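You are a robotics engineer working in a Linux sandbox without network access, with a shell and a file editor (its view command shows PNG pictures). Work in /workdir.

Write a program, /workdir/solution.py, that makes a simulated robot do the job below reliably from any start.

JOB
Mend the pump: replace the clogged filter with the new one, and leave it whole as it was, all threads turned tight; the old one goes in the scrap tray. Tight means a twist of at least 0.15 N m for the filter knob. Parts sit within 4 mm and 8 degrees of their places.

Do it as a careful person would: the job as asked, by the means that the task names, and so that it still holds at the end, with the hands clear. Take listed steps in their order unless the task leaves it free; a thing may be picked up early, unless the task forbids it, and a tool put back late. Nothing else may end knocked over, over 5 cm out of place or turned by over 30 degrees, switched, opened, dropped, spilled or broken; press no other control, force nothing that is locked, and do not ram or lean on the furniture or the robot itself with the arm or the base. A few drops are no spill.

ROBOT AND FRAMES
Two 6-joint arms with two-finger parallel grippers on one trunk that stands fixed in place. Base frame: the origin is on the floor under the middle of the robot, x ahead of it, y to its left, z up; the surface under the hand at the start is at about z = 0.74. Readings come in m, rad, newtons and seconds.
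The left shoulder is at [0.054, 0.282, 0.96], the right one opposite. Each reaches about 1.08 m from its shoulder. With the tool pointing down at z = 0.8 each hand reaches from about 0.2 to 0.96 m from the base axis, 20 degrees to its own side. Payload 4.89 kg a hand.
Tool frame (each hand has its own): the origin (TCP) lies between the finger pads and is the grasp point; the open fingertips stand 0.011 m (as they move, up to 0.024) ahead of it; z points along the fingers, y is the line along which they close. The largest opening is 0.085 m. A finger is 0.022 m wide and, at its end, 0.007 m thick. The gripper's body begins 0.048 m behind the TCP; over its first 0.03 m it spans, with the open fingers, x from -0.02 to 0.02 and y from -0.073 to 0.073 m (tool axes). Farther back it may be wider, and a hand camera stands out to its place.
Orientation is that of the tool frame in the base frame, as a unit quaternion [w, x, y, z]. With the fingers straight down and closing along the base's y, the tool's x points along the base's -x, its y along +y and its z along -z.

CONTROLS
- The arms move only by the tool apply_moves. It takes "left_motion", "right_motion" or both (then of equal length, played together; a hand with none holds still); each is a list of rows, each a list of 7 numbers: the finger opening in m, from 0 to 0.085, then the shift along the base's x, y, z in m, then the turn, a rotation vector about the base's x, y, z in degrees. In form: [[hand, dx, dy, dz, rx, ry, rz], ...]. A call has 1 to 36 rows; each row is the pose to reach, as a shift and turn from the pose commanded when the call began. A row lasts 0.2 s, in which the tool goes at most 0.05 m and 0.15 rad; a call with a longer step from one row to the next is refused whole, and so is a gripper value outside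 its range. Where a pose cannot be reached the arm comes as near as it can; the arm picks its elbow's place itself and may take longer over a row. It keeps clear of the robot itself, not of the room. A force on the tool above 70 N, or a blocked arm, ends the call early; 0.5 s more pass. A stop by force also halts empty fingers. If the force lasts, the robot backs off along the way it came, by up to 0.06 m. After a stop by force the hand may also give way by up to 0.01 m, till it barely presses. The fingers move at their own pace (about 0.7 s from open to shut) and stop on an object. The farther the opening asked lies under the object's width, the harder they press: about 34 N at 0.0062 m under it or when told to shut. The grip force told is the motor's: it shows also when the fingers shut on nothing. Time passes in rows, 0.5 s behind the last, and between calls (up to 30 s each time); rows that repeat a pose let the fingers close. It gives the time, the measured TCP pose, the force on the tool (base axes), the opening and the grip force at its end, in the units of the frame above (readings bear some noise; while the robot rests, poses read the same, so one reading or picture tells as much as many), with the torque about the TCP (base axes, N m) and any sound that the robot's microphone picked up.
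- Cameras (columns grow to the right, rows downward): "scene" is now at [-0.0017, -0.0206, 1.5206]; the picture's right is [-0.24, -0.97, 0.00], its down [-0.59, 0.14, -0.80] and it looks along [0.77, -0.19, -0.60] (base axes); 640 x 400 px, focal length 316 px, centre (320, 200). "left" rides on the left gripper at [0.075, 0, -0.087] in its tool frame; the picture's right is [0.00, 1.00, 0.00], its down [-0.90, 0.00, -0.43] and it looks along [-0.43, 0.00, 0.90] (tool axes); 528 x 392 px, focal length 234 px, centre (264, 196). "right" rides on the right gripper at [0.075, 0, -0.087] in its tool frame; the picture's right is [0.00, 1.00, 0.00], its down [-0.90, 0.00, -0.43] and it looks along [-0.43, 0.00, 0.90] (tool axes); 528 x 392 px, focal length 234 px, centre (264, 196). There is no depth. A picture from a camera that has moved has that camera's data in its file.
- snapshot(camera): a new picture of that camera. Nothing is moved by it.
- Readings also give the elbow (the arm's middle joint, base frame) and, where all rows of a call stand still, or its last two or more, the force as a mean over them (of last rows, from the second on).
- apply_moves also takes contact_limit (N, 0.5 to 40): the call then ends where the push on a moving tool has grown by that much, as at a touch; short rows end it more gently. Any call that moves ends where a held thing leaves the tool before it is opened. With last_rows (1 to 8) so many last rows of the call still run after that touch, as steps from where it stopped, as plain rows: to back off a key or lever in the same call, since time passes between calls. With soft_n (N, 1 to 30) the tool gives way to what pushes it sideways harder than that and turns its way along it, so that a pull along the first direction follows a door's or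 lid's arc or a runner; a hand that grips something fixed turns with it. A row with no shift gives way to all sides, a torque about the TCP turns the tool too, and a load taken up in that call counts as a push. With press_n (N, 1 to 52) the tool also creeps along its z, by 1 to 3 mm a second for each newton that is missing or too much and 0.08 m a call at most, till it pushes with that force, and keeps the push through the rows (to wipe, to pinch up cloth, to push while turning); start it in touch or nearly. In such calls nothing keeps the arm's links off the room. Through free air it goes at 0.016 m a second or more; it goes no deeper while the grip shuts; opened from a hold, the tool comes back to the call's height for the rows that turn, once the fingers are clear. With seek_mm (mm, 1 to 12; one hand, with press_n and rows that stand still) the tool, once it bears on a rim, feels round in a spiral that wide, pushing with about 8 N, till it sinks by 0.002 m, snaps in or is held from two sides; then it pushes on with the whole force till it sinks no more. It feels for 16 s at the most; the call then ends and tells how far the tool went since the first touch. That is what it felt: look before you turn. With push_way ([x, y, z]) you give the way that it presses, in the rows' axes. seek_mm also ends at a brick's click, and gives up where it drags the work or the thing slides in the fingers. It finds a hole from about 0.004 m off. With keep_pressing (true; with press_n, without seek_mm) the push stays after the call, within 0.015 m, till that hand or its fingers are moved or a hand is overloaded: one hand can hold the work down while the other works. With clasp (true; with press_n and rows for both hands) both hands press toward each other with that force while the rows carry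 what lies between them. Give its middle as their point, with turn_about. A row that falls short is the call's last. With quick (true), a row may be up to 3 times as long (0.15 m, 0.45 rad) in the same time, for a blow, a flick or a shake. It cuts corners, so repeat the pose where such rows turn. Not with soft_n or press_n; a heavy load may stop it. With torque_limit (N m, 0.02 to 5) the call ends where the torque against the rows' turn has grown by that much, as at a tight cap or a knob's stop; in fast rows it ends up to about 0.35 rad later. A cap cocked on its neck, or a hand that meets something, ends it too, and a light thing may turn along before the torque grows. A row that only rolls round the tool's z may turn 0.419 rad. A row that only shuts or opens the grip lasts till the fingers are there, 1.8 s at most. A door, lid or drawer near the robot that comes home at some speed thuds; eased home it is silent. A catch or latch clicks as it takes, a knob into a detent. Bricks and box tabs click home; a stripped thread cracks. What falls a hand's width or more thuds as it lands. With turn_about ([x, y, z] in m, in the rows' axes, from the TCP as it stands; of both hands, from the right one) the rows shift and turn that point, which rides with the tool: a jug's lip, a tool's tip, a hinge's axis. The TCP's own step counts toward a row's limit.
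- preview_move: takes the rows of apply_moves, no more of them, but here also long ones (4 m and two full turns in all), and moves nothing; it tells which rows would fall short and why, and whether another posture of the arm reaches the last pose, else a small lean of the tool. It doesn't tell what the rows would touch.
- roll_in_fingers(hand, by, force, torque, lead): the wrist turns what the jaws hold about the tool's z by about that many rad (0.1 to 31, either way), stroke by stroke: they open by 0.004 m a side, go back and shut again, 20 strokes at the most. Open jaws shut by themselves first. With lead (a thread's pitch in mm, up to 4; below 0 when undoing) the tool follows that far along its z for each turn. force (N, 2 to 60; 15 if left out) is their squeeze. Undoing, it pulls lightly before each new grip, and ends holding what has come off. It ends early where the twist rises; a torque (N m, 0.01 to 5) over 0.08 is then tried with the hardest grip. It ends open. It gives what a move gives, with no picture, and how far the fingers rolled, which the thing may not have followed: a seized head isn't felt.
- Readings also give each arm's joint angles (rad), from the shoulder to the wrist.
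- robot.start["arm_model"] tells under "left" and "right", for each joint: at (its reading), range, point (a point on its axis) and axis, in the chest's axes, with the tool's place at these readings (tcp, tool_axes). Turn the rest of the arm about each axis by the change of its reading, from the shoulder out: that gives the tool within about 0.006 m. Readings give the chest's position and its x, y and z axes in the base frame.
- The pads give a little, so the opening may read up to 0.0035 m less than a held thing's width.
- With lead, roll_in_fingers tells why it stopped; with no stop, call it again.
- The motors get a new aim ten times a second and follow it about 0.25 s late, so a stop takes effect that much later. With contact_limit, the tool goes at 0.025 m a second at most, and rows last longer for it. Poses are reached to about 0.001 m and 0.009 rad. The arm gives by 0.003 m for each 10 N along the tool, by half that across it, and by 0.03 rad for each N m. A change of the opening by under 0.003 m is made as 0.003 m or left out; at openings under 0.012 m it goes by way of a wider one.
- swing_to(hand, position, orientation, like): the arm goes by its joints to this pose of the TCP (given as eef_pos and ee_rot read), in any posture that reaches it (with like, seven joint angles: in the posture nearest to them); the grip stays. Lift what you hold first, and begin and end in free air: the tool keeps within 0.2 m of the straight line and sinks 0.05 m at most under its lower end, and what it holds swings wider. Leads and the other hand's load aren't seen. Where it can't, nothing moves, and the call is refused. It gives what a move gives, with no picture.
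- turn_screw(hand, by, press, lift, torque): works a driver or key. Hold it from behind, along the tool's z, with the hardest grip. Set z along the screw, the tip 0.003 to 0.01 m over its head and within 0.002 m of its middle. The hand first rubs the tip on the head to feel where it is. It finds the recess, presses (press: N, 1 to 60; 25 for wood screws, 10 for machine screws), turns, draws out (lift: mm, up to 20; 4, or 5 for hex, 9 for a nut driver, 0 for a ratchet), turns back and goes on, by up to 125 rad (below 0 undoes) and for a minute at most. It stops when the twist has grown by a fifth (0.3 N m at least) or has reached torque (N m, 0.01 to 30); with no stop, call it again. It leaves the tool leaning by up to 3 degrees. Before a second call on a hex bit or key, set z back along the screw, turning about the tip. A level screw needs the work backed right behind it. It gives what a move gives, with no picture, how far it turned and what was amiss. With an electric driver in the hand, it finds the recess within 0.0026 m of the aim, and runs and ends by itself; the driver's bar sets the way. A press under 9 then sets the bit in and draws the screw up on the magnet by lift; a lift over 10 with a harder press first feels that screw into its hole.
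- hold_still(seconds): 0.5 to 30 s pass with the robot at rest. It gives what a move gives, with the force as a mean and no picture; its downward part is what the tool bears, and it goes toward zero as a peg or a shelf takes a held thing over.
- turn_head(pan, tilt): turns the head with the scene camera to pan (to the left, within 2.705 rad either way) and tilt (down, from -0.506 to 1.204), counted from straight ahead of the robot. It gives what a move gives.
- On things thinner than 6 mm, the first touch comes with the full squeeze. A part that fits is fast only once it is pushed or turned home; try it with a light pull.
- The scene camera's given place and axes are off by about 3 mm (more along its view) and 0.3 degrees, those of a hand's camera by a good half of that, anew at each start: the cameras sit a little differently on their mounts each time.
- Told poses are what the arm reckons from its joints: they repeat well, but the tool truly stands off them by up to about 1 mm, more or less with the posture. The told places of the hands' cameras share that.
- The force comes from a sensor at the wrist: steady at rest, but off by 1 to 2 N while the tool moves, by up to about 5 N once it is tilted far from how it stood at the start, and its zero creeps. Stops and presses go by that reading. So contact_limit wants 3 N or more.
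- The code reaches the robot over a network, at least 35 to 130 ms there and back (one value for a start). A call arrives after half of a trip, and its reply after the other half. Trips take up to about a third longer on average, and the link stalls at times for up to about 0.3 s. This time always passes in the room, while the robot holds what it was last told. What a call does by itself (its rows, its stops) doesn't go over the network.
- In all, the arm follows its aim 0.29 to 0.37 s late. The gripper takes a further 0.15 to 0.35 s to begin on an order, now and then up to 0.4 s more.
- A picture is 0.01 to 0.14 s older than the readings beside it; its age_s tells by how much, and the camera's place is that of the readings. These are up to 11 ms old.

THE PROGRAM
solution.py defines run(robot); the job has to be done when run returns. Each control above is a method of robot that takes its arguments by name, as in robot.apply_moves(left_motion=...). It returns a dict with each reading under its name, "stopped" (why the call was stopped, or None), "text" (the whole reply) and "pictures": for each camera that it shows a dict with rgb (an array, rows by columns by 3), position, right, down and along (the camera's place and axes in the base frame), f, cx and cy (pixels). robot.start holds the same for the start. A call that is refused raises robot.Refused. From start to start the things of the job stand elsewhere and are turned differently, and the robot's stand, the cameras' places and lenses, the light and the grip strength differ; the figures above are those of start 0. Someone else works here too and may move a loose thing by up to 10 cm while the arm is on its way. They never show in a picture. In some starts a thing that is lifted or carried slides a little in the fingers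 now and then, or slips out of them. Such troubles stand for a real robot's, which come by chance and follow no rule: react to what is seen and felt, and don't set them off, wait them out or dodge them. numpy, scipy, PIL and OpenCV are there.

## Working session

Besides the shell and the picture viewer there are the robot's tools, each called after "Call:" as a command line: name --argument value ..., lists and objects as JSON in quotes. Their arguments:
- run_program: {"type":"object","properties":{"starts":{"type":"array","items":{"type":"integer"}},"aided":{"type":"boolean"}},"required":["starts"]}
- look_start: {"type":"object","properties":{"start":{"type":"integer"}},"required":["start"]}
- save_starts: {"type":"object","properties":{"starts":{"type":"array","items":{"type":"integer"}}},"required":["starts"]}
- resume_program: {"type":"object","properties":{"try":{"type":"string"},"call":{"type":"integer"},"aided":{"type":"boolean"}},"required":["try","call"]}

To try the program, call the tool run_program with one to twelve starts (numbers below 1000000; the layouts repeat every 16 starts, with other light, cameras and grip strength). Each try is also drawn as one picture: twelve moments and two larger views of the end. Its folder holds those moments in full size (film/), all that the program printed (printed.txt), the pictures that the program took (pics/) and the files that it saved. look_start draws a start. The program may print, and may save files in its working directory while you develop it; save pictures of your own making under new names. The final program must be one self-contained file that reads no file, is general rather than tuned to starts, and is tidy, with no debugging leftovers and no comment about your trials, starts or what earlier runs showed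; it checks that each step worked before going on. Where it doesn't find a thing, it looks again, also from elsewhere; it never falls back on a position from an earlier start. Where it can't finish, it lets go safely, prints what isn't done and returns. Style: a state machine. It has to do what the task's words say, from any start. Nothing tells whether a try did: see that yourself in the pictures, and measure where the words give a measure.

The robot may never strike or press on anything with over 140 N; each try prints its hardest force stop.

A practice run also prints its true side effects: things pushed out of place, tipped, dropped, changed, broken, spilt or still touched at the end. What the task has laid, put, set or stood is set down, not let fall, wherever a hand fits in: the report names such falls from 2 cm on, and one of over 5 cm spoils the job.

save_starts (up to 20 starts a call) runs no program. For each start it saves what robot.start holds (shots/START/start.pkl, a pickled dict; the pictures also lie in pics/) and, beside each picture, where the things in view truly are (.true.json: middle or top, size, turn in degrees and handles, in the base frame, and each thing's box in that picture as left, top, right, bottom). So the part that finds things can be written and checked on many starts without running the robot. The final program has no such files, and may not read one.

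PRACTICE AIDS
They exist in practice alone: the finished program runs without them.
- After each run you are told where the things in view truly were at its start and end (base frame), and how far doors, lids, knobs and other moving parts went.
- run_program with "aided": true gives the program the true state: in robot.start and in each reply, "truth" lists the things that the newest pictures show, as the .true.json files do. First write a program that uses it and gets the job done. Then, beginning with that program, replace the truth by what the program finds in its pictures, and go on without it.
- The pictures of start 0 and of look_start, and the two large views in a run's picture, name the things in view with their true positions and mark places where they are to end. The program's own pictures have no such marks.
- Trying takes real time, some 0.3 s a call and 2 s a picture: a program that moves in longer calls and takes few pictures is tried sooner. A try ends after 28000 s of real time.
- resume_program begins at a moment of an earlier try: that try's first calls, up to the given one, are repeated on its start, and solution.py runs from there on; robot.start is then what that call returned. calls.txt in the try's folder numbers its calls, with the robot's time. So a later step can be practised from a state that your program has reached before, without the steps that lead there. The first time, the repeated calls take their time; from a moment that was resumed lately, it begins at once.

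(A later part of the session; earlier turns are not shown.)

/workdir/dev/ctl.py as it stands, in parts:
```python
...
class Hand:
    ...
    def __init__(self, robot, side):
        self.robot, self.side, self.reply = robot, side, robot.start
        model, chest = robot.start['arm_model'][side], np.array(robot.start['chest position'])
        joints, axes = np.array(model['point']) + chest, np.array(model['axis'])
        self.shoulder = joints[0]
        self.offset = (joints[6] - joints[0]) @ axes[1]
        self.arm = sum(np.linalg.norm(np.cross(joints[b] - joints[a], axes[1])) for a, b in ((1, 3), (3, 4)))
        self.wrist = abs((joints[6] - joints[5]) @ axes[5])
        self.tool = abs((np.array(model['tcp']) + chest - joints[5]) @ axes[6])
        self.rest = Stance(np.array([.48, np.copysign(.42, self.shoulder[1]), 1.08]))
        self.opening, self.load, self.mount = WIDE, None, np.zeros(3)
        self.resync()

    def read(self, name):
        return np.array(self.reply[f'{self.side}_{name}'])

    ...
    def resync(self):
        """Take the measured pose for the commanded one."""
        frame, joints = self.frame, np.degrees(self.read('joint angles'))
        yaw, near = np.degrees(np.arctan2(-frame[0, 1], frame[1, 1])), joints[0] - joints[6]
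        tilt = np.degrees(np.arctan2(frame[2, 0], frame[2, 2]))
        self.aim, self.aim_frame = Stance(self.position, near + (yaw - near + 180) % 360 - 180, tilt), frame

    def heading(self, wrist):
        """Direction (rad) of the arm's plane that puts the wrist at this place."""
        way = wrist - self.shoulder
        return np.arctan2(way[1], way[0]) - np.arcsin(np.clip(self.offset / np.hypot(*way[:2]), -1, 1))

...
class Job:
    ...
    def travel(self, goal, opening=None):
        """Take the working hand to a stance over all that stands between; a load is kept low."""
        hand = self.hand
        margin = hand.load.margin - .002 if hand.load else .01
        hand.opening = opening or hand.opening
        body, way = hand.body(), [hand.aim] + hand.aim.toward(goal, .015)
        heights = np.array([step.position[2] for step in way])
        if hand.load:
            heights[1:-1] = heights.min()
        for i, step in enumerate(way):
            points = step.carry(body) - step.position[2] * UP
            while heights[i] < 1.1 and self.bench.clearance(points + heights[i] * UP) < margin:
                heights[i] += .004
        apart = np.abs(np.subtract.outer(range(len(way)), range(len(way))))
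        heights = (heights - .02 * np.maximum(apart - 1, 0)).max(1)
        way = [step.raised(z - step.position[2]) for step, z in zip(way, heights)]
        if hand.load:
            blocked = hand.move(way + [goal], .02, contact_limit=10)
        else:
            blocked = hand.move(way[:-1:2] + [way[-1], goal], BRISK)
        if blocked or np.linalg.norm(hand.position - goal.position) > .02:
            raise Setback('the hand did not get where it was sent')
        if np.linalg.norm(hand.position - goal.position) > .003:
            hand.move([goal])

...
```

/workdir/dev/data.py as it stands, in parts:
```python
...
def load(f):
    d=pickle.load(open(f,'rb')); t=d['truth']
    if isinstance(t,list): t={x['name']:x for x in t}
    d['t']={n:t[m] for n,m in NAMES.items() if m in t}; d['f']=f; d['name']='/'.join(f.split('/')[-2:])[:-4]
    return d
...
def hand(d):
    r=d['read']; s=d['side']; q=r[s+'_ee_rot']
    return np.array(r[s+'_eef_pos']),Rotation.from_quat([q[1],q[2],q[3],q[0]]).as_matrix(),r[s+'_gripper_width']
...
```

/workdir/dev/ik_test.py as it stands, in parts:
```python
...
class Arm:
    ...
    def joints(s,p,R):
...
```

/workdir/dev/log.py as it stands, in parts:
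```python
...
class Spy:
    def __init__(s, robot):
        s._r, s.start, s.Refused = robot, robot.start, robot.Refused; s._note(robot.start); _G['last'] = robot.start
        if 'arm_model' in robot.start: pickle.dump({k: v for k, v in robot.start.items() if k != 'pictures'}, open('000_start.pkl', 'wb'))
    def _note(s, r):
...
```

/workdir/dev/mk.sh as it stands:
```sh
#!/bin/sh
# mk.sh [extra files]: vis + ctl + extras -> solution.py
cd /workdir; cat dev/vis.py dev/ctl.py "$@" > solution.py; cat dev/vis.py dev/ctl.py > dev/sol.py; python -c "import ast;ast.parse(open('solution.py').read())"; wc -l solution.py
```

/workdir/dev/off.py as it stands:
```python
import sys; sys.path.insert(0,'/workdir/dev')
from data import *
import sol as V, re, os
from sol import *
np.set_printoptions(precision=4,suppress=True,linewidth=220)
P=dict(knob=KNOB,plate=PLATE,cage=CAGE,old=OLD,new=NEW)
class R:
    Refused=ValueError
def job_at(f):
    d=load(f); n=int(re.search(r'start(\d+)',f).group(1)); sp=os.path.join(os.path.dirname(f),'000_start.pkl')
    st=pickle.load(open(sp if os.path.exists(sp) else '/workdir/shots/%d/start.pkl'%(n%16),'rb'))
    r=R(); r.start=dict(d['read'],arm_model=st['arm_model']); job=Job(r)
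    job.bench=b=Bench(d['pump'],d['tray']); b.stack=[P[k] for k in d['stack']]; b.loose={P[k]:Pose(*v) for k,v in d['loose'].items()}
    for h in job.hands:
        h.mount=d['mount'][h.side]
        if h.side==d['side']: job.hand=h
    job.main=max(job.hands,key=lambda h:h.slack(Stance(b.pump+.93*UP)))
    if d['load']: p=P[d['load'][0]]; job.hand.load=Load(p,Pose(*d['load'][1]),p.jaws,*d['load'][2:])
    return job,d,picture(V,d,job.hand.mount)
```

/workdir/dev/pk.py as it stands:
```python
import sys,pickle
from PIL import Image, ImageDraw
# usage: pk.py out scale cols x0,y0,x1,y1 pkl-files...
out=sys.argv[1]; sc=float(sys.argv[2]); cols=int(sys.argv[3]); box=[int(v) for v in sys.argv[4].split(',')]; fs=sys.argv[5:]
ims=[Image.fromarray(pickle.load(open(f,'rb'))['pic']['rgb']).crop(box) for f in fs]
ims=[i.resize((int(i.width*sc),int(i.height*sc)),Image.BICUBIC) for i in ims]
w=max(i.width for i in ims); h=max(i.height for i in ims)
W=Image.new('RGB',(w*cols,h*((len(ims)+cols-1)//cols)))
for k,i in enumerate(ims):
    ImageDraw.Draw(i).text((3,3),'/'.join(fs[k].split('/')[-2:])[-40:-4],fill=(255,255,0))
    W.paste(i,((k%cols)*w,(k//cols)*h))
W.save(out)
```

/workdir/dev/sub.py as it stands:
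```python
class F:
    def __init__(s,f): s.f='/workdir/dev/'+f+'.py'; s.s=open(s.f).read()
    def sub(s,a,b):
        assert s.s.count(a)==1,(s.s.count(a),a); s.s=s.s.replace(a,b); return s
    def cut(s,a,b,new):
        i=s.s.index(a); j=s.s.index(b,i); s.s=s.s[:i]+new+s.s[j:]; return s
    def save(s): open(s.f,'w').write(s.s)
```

```bash
cd /workdir && head -22 runs/019_start20/printed.txt | cut -c1-170; head -22 runs/019_start14/printed.txt | cut -c1-170; ls runs/019_start20/*.pkl | sed -n 8,16p;  python dev/pk.py m1.png 0.75 4 0,0,528,392 runs/019_start20/0{09,11,12,13}_*.pkl; python - <<'E'
import pickle,glob
for n in (9,11,12,13):
    d=pickle.load(open(glob.glob('/workdir/runs/019_start20/%03d_*.pkl'%n)[0],'rb')); r=d['read']; print(r['left_eef_pos'],r['left_ee_rot'],r['left_joint angles'],r['left_gripper_width'])
E
```

```text
FIND_PUMP #0 t0 p0 
CALIBRATE #3 t4 p1 
   main left mount [0.1914 1.4333 0.0368]
inspect p7 ['old', 'cage', 'plate', 'knob'] [0.7814 0.0708] err [0.4 0.8 0. ] tilt 0
SEARCH #15 t26 p7 new filter
   sight p8 new 0.99 [0.837 0.257 0.771] [0. 0. 1.] err [0.3 1.1 0. ] tilt 0 next 0.88
inspect p9 ['old', 'cage', 'plate', 'knob'] [0.7816 0.071 ] err [0.6 1.  0. ] tilt 0
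UNSCREW #19 t31 p9 
   #23 t166 roll_  it has come off its thread and is still held [0.7812, 0.0701, 0.9032] [-1.2, -0.3, -0.1]
   hold knob left yaw -220 tilt 0 0.03 25.6 [  0.0234  -0.5794 -17.9086] err [1.6 0.7 1.3] tilt 1
   load p11 shift 1.5   err [1.2 1.2 1.2] tilt 1
PARK #26 t168 p11 knob
Setback: the hand did not get where it was sent
RECOVER #28 t171 p11 knob
PARK #29 t172 p11 knob
Setback: the hand did not get where it was sent
RECOVER #30 t176 p11 knob
PARK #31 t178 p11 knob
Setback: the hand did not get where it was sent
RECOVER #32 t184 p11 knob
PARK #33 t185 p11 knob
   #35 t192 apply  the force on the tool changed by as much as was  [0.6327, 0.0738, 0.7682] [-0.4, -0.6, 1.2]
FIND_PUMP #0 t0 p0 
CALIBRATE #3 t4 p1 
   main right mount [ 2.6502  0.9532 -0.246 ]
inspect p7 ['old', 'cage', 'plate', 'knob'] [ 0.8309 -0.0294] err [-0.1  0.6  0. ] tilt 0
SEARCH #15 t26 p7 new filter
   sight p8 new 0.87 [ 0.875 -0.121  0.771] [0. 0. 1.] err [0.8 0.3 0. ] tilt 0 next 0.49
inspect p9 ['old', 'cage', 'plate', 'knob'] [ 0.831  -0.0299] err [-0.   0.1  0. ] tilt 0
UNSCREW #19 t31 p9 
   #23 t166 roll_  it has come off its thread and is still held [0.831, -0.0295, 0.9024] [-0.3, 0.1, -0.6]
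   hold knob right yaw 169 tilt -0 0.03 46.2 [  0.3054  -0.3099 -17.7982] err [-0.1  0.9 -0.4] tilt 1
   load p11 shift 0.7   err [-0.1  1.  -0.7] tilt 1
PARK #26 t167 p11 knob
   #28 t180 apply  the force on the tool changed by as much as was  [0.6803, -0.03, 0.7666] [-0.4, 0.1, 0.7]
inspect p12 ['old', 'cage', 'plate'] [ 0.8309 -0.0296] err [-0.1  0.4  0. ] tilt 0
TAKE_OFF #32 t186 p12 
   hold plate right yaw 0 tilt 0 0.0261 35.7 [ -0.4719   0.466  -21.0978] err [-0.6  0.1 -0. ] tilt 0
   load p14 shift 0.4   err [-0.7  0.4  0.5] tilt 0
   load p15 shift 0.2   err [-0.8  0.3  1. ] tilt 0
PARK #41 t198 p15 end plate
   cage hangs False
   #44 t214 apply  the force on the tool changed by as much as was  [0.6822, 0.0602, 0.7684] [-0.2, 0.1, 0.6]
inspect p17 ['old', 'cage'] [ 0.8308 -0.0294] err [-0.2  0.6  0. ] tilt 0
runs/019_start20/007_inspect.pkl
runs/019_start20/008_search.pkl
runs/019_start20/009_inspect.pkl
runs/019_start20/010_unscrew.pkl
runs/019_start20/011_unscrew.pkl
runs/019_start20/012_inspect.pkl
runs/019_start20/013_inspect.pkl
runs/019_start20/014_inspect.pkl
runs/019_start20/015_inspect.pkl
[0.7815, 0.0709, 0.9301] [0.0, 0.0, 1.0, 0.0] [0.283, 0.806, 0.0, 0.974, 1.78, 1.571, 0.283] 0.0851
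[0.7808, 0.0706, 0.9151] [-0.003, 0.939, -0.345, 0.0] [0.284, 0.815, 0.0, 0.998, 1.815, 1.576, 2.723] 0.03
[0.7812, 0.0711, 0.9299] [0.003, 0.978, -0.208, 0.001] [0.281, 0.805, 0.0, 0.981, 1.787, 1.566, 3.002] 0.0851
[0.7617, 0.0702, 0.95] [0.003, 0.978, -0.208, 0.001] [0.288, 0.744, 0.0, 1.035, 1.782, 1.566, 3.011] 0.0851
```

View /workdir/m1.png

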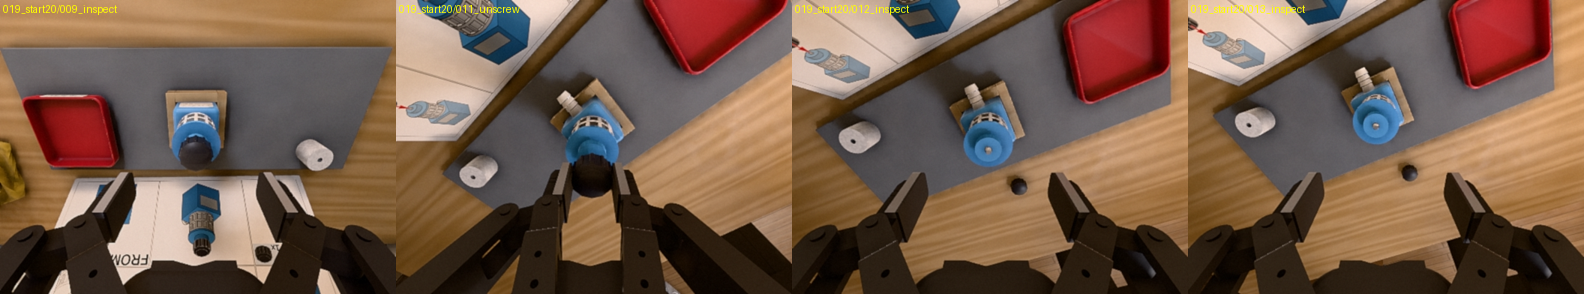

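```bash
cd /workdir && python - <<'E'
import sys,pickle; sys.path.insert(0,'/workdir/dev')
st=pickle.load(open('runs/019_start20/000_start.pkl','rb'))
for s in ('left','right'): print(s,st['arm_model'][s]['axis'],st['arm_model'][s]['range'])
from sub import F
f=F('ctl')
f.sub("        self.shoulder = joints[0]\n","        self.shoulder, self.sense = joints[0], np.sign(axes[0][2])\n")
f.sub("frame[1, 1])), joints[0] - joints[6]","frame[1, 1])), self.sense * (joints[0] - joints[6])")
f.sub('''        if blocked or np.linalg.norm(hand.position - goal.position) > .02:
            raise Setback''','''        if blocked or np.linalg.norm(hand.position - goal.position) > .02 or np.abs(hand.frame - goal.frame).max() > .06:
            hand.resync()
            raise Setback''')
f.save()
E
dev/mk.sh dev/log.py; cat > /tmp/t15.py <<'E'
import sys; sys.path.insert(0,'/workdir/dev')
from off import *
for f in ['runs/019_start20/011_unscrew.pkl','runs/019_start20/012_inspect.pkl','runs/019_start14/011_unscrew.pkl']:
    job,d,pic=job_at(f); h=job.hand; print(h.side,h.aim,np.degrees(h.heading(h.position)),h.read('joint angles'),h.offset)
E
python /tmp/t15.py
```

```text
left [[0.0, 0.0, -1.0], [0.1392, 0.9903, 0.0], [0.0, 0.0, 0.0], [0.1392, 0.9903, 0.0], [-0.1392, -0.9903, 0.0], [0.9903, -0.1392, 0.0009], [-0.0009, -0.0001, 1.0]] [[-2.96706, 2.96706], [-1.65806, 1.95477], [0.0, 0.0], [0.03491, 2.86234], [-1.15192, 4.76475], [-2.96706, 2.96706], [-3.05433, 3.05433]]
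right [[0.0, 0.0, 1.0], [-0.2329, 0.9725, 0.0], [0.0, 0.0, 0.0], [-0.2329, 0.9725, 0.0], [0.2329, -0.9725, 0.0], [-0.9725, -0.2329, 0.0004], [-0.0006, 0.001, -1.0]] [[-2.96706, 2.96706], [-1.65806, 1.95477], [0.0, 0.0], [0.03491, 2.86234], [-1.15192, 4.76475], [-2.96706, 2.96706], [-3.05433, 3.05433]]
1356 solution.py
left Stance(position=array([0.7808, 0.0706, 0.9151]), yaw=np.float64(139.65177649594693), tilt=np.float64(0.1185147490722546)) -16.22592477268443 [0.284 0.815 0.    0.998 1.815 1.576 2.723] -0.13403237999999998
left Stance(position=array([0.7812, 0.0711, 0.9299]), yaw=np.float64(155.9860826991404), tilt=np.float64(-0.1836231583295086)) -16.182983175782763 [0.281 0.805 0.    0.981 1.787 1.566 3.002] -0.13403237999999998
right Stance(position=array([ 0.831 , -0.0294,  0.9141]), yaw=np.float64(169.4457955733751), tilt=np.float64(-0.44577495497187747)) 17.95672411803711 [ 0.314  1.016  0.     0.627  1.649  1.573 -2.642] 0.13400149999999997
```

Call:
run_program --starts '[20,22,23,24,27,28,31]' --aided true

```text
start 20: the program ran to its end; ended at 543 s after 159 calls; force stops 0; side effects: none; picture: runs/020_start20/film.png
truly, at the start (base frame, m): new filter middle [0.837, 0.256, 0.771], turned -136.0 degrees; filter cage middle [0.781, 0.07, 0.833], turned -90.0 degrees; filter end plate middle [0.781, 0.07, 0.859], turned -90.0 degrees; filter knob middle [0.781, 0.07, 0.875], turned -90.0 degrees; clogged filter middle [0.781, 0.07, 0.831], turned -90.0 degrees; pump scrap top [0.801, -0.115, 0.758], turned -90.0 degrees; scrap tray middle [0.801, -0.115, 0.765], turned -90.0 degrees; bath water pump middle [0.795, 0.07, 0.812], turned -90.0 degrees; slate service board middle [0.781, 0.07, 0.759], turned -90.0 degrees
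truly, at the end (base frame, m): new filter middle [0.78, 0.07, 0.831], turned -138.0 degrees; filter cage middle [0.782, 0.07, 0.833], turned -91.0 degrees; filter end plate middle [0.781, 0.07, 0.859], turned -89.0 degrees; filter knob middle [0.781, 0.07, 0.875], turned -98.0 degrees; clogged filter middle [0.805, -0.116, 0.775], turned -85.0 degrees; pump scrap top [0.801, -0.115, 0.758], turned -90.0 degrees
 0.8817] [0.2, 0.5, 0.8]
   seated True 0.2
inspect p39 ['new', 'cage', 'plate'] [0.7811 0.0716] err [0.1 1.6 0. ] tilt 0
FETCH #127 t376 p39 
   sight p40 knob 0.89 [0.63  0.072 0.749] [0. 0. 1.] err [1.2 1.  0. ] tilt 0 next 0.51
   hold knob left yaw 0 tilt 0 0.03 23.6 [  0.2372   0.7354 -16.802 ] err [1.6 1.  0. ] tilt 0
   load p43 shift 0.1   err [ 1.7  1.1 -0.1] tilt 0
FIT #137 t389 p43 knob
   load p44 shift 0.6   err [ 0.7  1.1 -0.3] tilt 0
   #142 t404 apply  the force on the tool changed by as much as was  [0.7812, 0.0706, 0.8957] [0.5, -0.2, 0.5]
TIGHTEN #142 t404 p44 
   #144 t518 roll_  the twist at the wrist rose to the torque asked  [0.7814, 0.0711, 0.8943] [-0.9, -0.2, 0.0]
   tight True yaw -6
inspect p45 ['new', 'cage', 'plate', 'knob'] [0.7818 0.0708] err [0.8 0.8 0. ] tilt 0
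FINISH #156 t536 p45 
   sight p46 old 0.88 [ 0.805 -0.114  0.775] [0. 0. 1.] err [0.4 1.9 0. ] tilt 0 next 0.56
The pump is mended and the clogged filter is in the scrap tray.
END t543 cpu 7

start 22: the program ran to its end; ended at 641 s after 189 calls; force stops 0; side effects: none; picture: runs/020_start22/film.png
truly, at the start (base frame, m): new filter middle [0.853, 0.223, 0.771], turned 165.0 degrees; filter cage middle [0.831, 0.02, 0.833], turned -90.0 degrees; filter end plate middle [0.831, 0.02, 0.859], turned -90.0 degrees; filter knob middle [0.831, 0.02, 0.875], turned -90.0 degrees; clogged filter middle [0.831, 0.02, 0.831], turned -90.0 degrees; pump scrap top [0.851, -0.165, 0.758], turned -90.0 degrees; scrap tray middle [0.851, -0.165, 0.765], turned -90.0 degrees; bath water pump middle [0.845, 0.02, 0.812], turned -90.0 degrees
truly, at the end (base frame, m): new filter middle [0.831, 0.02, 0.831], turned 159.0 degrees; filter cage middle [0.832, 0.02, 0.833], turned -89.0 degrees; filter end plate middle [0.832, 0.02, 0.859], turned -89.0 degrees; filter knob middle [0.831, 0.02, 0.875], turned -116.0 degrees; clogged filter middle [0.857, -0.164, 0.775], turned -88.0 degrees; pump scrap top [0.851, -0.165, 0.758], turned -90.0 degrees
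.9, 0.9, 0.0]
   seated True -0.3
inspect p50 ['new', 'cage', 'plate'] [0.8309 0.0203] err [-0.1  0.3  0. ] tilt 0
FETCH #158 t472 p50 
   sight p51 knob 0.86 [0.68  0.019 0.749] [0. 0. 1.] err [-0.2  0.5  0. ] tilt 0 next 0.53
   hold knob left yaw 0 tilt 0 0.03 34.0 [  1.097   -0.8174 -16.9955] err [ 0.8  0.4 -0. ] tilt 0
   load p54 shift 0.1   err [ 1.7  0.6 -0.3] tilt 0
FIT #168 t486 p54 knob
   load p55 shift 0.2   err [0.9 0.5 0.5] tilt 0
   #173 t501 apply  the force on the tool changed by as much as was  [0.8301, 0.0213, 0.8957] [0.0, 0.6, -0.1]
TIGHTEN #173 t501 p55 
   #175 t615 roll_  the twist at the wrist rose to the torque asked  [0.8309, 0.021, 0.893] [-0.2, 0.7, -0.2]
   tight True yaw -3
inspect p56 ['new', 'cage', 'plate', 'knob'] [0.8307 0.0206] err [-0.3  0.6  0. ] tilt 0
FINISH #186 t632 p56 
   sight p57 old 0.94 [ 0.855 -0.162  0.775] [0. 0. 1.] err [-1.6  1.8  0. ] tilt 0 next 0.63
The pump is mended and the clogged filter is in the scrap tray.
END t641 cpu 8

start 23: the program ran to its end; ended at 615 s after 190 calls; force stops 0; side effects: none; picture: runs/020_start23/film.png
truly, at the start (base frame, m): new filter middle [0.811, 0.199, 0.771], turned -117.0 degrees; filter cage middle [0.781, 0.02, 0.833], turned -90.0 degrees; filter end plate middle [0.781, 0.02, 0.859], turned -90.0 degrees; filter knob middle [0.781, 0.02, 0.875], turned -90.0 degrees; clogged filter middle [0.781, 0.02, 0.831], turned -90.0 degrees; pump scrap top [0.801, -0.165, 0.758], turned -90.0 degrees; scrap tray middle [0.801, -0.165, 0.765], turned -90.0 degrees; bath water pump middle [0.795, 0.02, 0.812], turned -90.0 degrees; slate service board middle [0.781, 0.02, 0.759], turned -90.0 degrees
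truly, at the end (base frame, m): new filter middle [0.78, 0.02, 0.831], turned -115.0 degrees; filter cage middle [0.78, 0.019, 0.833], turned -91.0 degrees; filter end plate middle [0.781, 0.02, 0.859], turned -90.0 degrees; filter knob middle [0.781, 0.02, 0.875], turned -100.0 degrees; clogged filter middle [0.807, -0.168, 0.775], turned -86.0 degrees; pump scrap top [0.801, -0.165, 0.758], turned -90.0 degrees
0, 0.6, 1.0]
   seated True 0.0
inspect p50 ['new', 'cage', 'plate'] [0.782  0.0191] err [ 1.  -0.9  0. ] tilt 0
FETCH #158 t448 p50 
   sight p51 knob 0.88 [0.633 0.02  0.749] [0. 0. 1.] err [ 1.1 -0.3  0. ] tilt 0 next 0.53
   hold knob left yaw 0 tilt 0 0.03 41.0 [  0.212   -0.2345 -16.8006] err [ 1.1 -1.3 -0. ] tilt 0
   load p54 shift 0.3   err [ 1.2 -1.7  0.2] tilt 0
FIT #168 t462 p54 knob
   load p55 shift 0.3   err [ 1.7 -1.5  0.1] tilt 0
   #173 t476 apply  the force on the tool changed by as much as was  [0.7813, 0.019, 0.8956] [0.0, -0.2, 1.4]
TIGHTEN #173 t476 p55 
   #175 t590 roll_  the twist at the wrist rose to the torque asked  [0.7809, 0.0188, 0.8933] [0.5, 0.6, 0.5]
   tight True yaw -6
inspect p56 ['new', 'cage', 'plate', 'knob'] [0.782  0.0189] err [ 1.  -1.1  0. ] tilt 0
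FINISH #187 t607 p56 
   sight p57 old 0.95 [ 0.808 -0.17   0.775] [0. 0. 1.] err [ 0.7 -2.   0. ] tilt 0 next 0.55
The pump is mended and the clogged filter is in the scrap tray.
END t615 cpu 9

start 24: the program ran to its end; ended at 1548 s after 612 calls; force stops 0; side effects: none; picture: runs/020_start24/film.png
truly, at the start (base frame, m): new filter middle [0.894, 0.153, 0.771], turned -143.0 degrees; filter cage middle [0.831, 0.02, 0.833], turned -90.0 degrees; filter end plate middle [0.831, 0.02, 0.859], turned -90.0 degrees; filter knob middle [0.831, 0.02, 0.875], turned -90.0 degrees; clogged filter middle [0.831, 0.02, 0.831], turned -90.0 degrees; pump scrap top [0.851, -0.165, 0.758], turned -90.0 degrees; scrap tray middle [0.851, -0.165, 0.765], turned -90.0 degrees; bath water pump middle [0.845, 0.02, 0.812], turned -90.0 degrees; small yellow t-shirt middle [0.949, -0.401, 0.772], its own corners (two of the hem, then the upper outer ends) [[0.87, -0.406, 0.741], [0.942, -0.397, 0.741], [0.998, -0.499, 0.741], [0.894, -0.324, 0.741]], the middle of its top edge [1.033, -0.423, 0.745], 20% lying open; slate service board middle [0.831, 0.02, 0.759], turned -90.0 degrees
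truly, at the end (base frame, m): new filter middle [0.831, 0.02, 0.831], turned -150.0 degrees; filter cage middle [0.831, 0.02, 0.833], turned -92.0 degrees; filter end plate middle [0.832, 0.019, 0.859], turned -92.0 degrees; filter knob middle [0.831, 0.02, 0.875], turned -101.0 degrees; clogged filter middle [0.856, -0.166, 0.775], turned -89.0 degrees; pump scrap top [0.851, -0.165, 0.758], turned -90.0 degrees
4, 0.6]
   seated True 0.1
inspect p191 ['new', 'cage', 'plate'] [0.8313 0.0204] err [0.3 1.4 0. ] tilt 0
FETCH #580 t1378 p191 
   sight p192 knob 0.88 [0.681 0.021 0.749] [0. 0. 1.] err [-0.2  0.8  0. ] tilt 0 next 0.54
   hold knob left yaw 0 tilt 0 0.03 41.1 [  0.7949   0.3555 -16.397 ] err [0.7 1.8 0. ] tilt 0
   load p195 shift 0.0   err [ 1.6  0.8 -0.4] tilt 0
FIT #590 t1392 p195 knob
   load p196 shift 0.1   err [1.3 1.7 0.3] tilt 0
   #595 t1407 apply  the force on the tool changed by as much as was  [0.831, 0.0205, 0.8953] [0.4, 0.4, 1.2]
TIGHTEN #595 t1407 p196 
   #597 t1522 roll_  the twist at the wrist rose to the torque asked  [0.8307, 0.0211, 0.8939] [-0.5, 1.1, -0.4]
   tight True yaw -6
inspect p197 ['new', 'cage', 'plate', 'knob'] [0.8313 0.021 ] err [0.3 2.  0. ] tilt 0
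FINISH #609 t1540 p197 
   sight p198 old 0.90 [ 0.856 -0.165  0.775] [0. 0. 1.] err [0.5 0.6 0. ] tilt 0 next 0.62
The pump is mended and the clogged filter is in the scrap tray.
END t1548 cpu 111

start 27: the program ran to its end; ended at 570 s after 168 calls; force stops 0; side effects: none; picture: runs/020_start27/film.png
truly, at the start (base frame, m): new filter middle [0.852, 0.291, 0.771], turned -99.0 degrees; filter cage middle [0.781, 0.12, 0.833], turned -90.0 degrees; filter end plate middle [0.781, 0.12, 0.859], turned -90.0 degrees; filter knob middle [0.781, 0.12, 0.875], turned -90.0 degrees; pump scrap top [0.801, -0.065, 0.758], turned -90.0 degrees; bath water pump middle [0.795, 0.12, 0.812], turned -90.0 degrees; slate service board middle [0.781, 0.12, 0.759], turned -90.0 degrees
truly, at the end (base frame, m): new filter middle [0.781, 0.12, 0.831], turned -108.0 degrees; filter cage middle [0.781, 0.12, 0.833], turned -91.0 degrees; filter end plate middle [0.782, 0.12, 0.859], turned -82.0 degrees; filter knob middle [0.781, 0.12, 0.875], turned -122.0 degrees; clogged filter middle [0.805, -0.067, 0.775], turned -90.0 degrees; pump scrap top [0.801, -0.065, 0.758], turned -90.0 degrees
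0.6, 0.7]
   seated True -0.3
inspect p44 ['new', 'cage', 'plate'] [0.7812 0.1186] err [ 0.2 -1.4  0. ] tilt 0
FETCH #137 t404 p44 
   sight p45 knob 0.83 [0.631 0.119 0.749] [0. 0. 1.] err [ 1.1 -1.4  0. ] tilt 0 next 0.47
   hold knob left yaw 0 tilt 0 0.0296 31.9 [ -0.0974  -0.0787 -16.8999] err [ 1.2 -0.7  0. ] tilt 0
   load p48 shift 0.8   err [ 0.4 -0.6  0.2] tilt 0
FIT #147 t418 p48 knob
   load p49 shift 1.3   err [ 0.9 -0.4  0.1] tilt 0
   #152 t432 apply  the force on the tool changed by as much as was  [0.7811, 0.1191, 0.8961] [0.2, 0.2, 0.2]
TIGHTEN #152 t432 p49 
   #154 t546 roll_  the twist at the wrist rose to the torque asked  [0.7812, 0.1201, 0.8937] [0.3, 0.6, 0.1]
   tight True yaw -3
inspect p50 ['new', 'cage', 'plate', 'knob'] [0.7809 0.1189] err [-0.1 -1.1  0. ] tilt 0
FINISH #165 t563 p50 
   sight p51 old 0.95 [ 0.805 -0.069  0.775] [0. 0. 1.] err [ 0.1 -1.5  0. ] tilt 0 next 0.59
The pump is mended and the clogged filter is in the scrap tray.
END t570 cpu 7

start 28: the program ran to its end; ended at 753 s after 263 calls; force stops 0; side effects: none; picture: runs/020_start28/film.png
truly, at the start (base frame, m): new filter middle [0.858, 0.143, 0.771], turned -100.0 degrees; filter cage middle [0.781, 0.02, 0.833], turned -90.0 degrees; filter end plate middle [0.781, 0.02, 0.859], turned -90.0 degrees; filter knob middle [0.781, 0.02, 0.875], turned -90.0 degrees; clogged filter middle [0.781, 0.02, 0.831], turned -90.0 degrees; pump scrap top [0.801, -0.165, 0.758], turned -90.0 degrees
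truly, at the end (base frame, m): new filter middle [0.781, 0.02, 0.831], turned -105.0 degrees; filter cage middle [0.78, 0.021, 0.833], turned -89.0 degrees; filter end plate middle [0.78, 0.02, 0.859], turned -89.0 degrees; filter knob middle [0.781, 0.02, 0.875], turned -99.0 degrees; clogged filter middle [0.803, -0.166, 0.775], turned -89.0 degrees; pump scrap top [0.801, -0.165, 0.758], turned -90.0 degrees
1, 1.1]
   seated True -0.2
inspect p56 ['new', 'cage', 'plate'] [0.7807 0.0193] err [-0.3 -0.7  0. ] tilt 0
FETCH #231 t582 p56 
   sight p57 knob 0.87 [0.63  0.018 0.749] [0. 0. 1.] err [-0.2 -0.7  0. ] tilt 0 next 0.51
   hold knob left yaw 0 tilt 0 0.0301 23.4 [  0.4164  -0.5935 -16.7003] err [ 0.5 -0.3  0. ] tilt 0
   load p60 shift 0.4   err [ 0.4 -0.5 -0.3] tilt 0
FIT #241 t596 p60 knob
   load p61 shift 0.3   err [ 1.1 -1.2  0.1] tilt 0
   #246 t610 apply  the force on the tool changed by as much as was  [0.7808, 0.0201, 0.8957] [0.7, -0.3, 1.1]
TIGHTEN #246 t610 p61 
   #248 t728 roll_  the twist at the wrist rose to the torque asked  [0.7817, 0.0197, 0.8942] [0.6, -0.2, 0.1]
   tight True yaw -6
inspect p62 ['new', 'cage', 'plate', 'knob'] [0.7808 0.0191] err [-0.2 -0.9  0. ] tilt 0
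FINISH #260 t745 p62 
   sight p63 old 0.95 [ 0.803 -0.167  0.775] [0. 0. 1.] err [-0.3 -0.6  0. ] tilt 0 next 0.61
The pump is mended and the clogged filter is in the scrap tray.
END t753 cpu 9

start 31: the program ran to its end; ended at 639 s after 190 calls; force stops 0; side effects: none; picture: runs/020_start31/film.png
truly, at the start (base frame, m): new filter middle [0.743, 0.13, 0.771], turned 152.0 degrees; filter cage middle [0.731, 0.02, 0.833], turned -90.0 degrees; filter end plate middle [0.731, 0.02, 0.859], turned -90.0 degrees; filter knob middle [0.731, 0.02, 0.875], turned -90.0 degrees; clogged filter middle [0.731, 0.02, 0.831], turned -90.0 degrees; pump scrap top [0.751, -0.165, 0.758], turned -90.0 degrees; scrap tray middle [0.751, -0.165, 0.765], turned -90.0 degrees; bath water pump middle [0.745, 0.02, 0.812], turned -90.0 degrees; slate service board middle [0.731, 0.02, 0.759], turned -90.0 degrees
truly, at the end (base frame, m): new filter middle [0.731, 0.02, 0.831], turned 119.0 degrees; filter cage middle [0.731, 0.02, 0.833], turned -90.0 degrees; filter end plate middle [0.731, 0.021, 0.859], turned -90.0 degrees; filter knob middle [0.731, 0.02, 0.875], turned -116.0 degrees; clogged filter middle [0.753, -0.166, 0.775], turned -83.0 degrees; pump scrap top [0.751, -0.165, 0.758], turned -90.0 degrees
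5, -0.2, 1.2]
   seated True -0.3
inspect p49 ['new', 'cage', 'plate'] [0.7301 0.0203] err [-0.9  0.3  0. ] tilt 0
FETCH #159 t470 p49 
   sight p50 knob 0.84 [0.58  0.02  0.749] [0. 0. 1.] err [-1.   0.1  0. ] tilt 0 next 0.49
   hold knob left yaw 0 tilt 0 0.0295 22.6 [  0.5507   0.6172 -17.1011] err [-0.8  0.   0. ] tilt 0
   load p53 shift 0.2   err [-0.7  0.9  0.4] tilt 0
FIT #169 t484 p53 knob
   load p54 shift 0.7   err [-0.   0.   0.3] tilt 0
   #174 t499 apply  the force on the tool changed by as much as was  [0.7292, 0.0198, 0.8962] [0.8, -0.3, 0.6]
TIGHTEN #174 t499 p54 
   #176 t614 roll_  the twist at the wrist rose to the torque asked  [0.731, 0.0194, 0.8937] [-0.4, -0.2, -0.3]
   tight True yaw -3
inspect p55 ['new', 'cage', 'plate', 'knob'] [0.73 0.02] err [-1. -0.  0.] tilt 0
FINISH #187 t631 p55 
   sight p56 old 0.95 [ 0.752 -0.166  0.775] [0. 0. 1.] err [-1.4 -0.   0. ] tilt 0 next 0.60
The pump is mended and the clogged filter is in the scrap tray.
END t639 cpu 8
```

```bash
cd /workdir && ls && wc -l dev/vis.py dev/ctl.py dev/log.py && cat dev/mk.sh && ls runs | tail -30
```

```text
__pycache__
dev
m1.png
m2.png
pics
runs
shots
solution.py
start0
summ.py
  366 dev/vis.py
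  920 dev/ctl.py
   70 dev/log.py
 1356 total
#!/bin/sh
# mk.sh [extra files]: vis + ctl + extras -> solution.py
cd /workdir; cat dev/vis.py dev/ctl.py "$@" > solution.py; cat dev/vis.py dev/ctl.py > dev/sol.py; python -c "import ast;ast.parse(open('solution.py').read())"; wc -l solution.py
012_start9
013_start0
013_start9
014_start0
015_start0
016_start0
017_start0
018_start1
018_start14
018_start2
018_start3
018_start5
018_start9
019_start14
019_start20
019_start22
019_start23
019_start24
019_start26
019_start27
019_start28
019_start29
019_start31
020_start20
020_start22
020_start23
020_start24
020_start27
020_start28
020_start31
```

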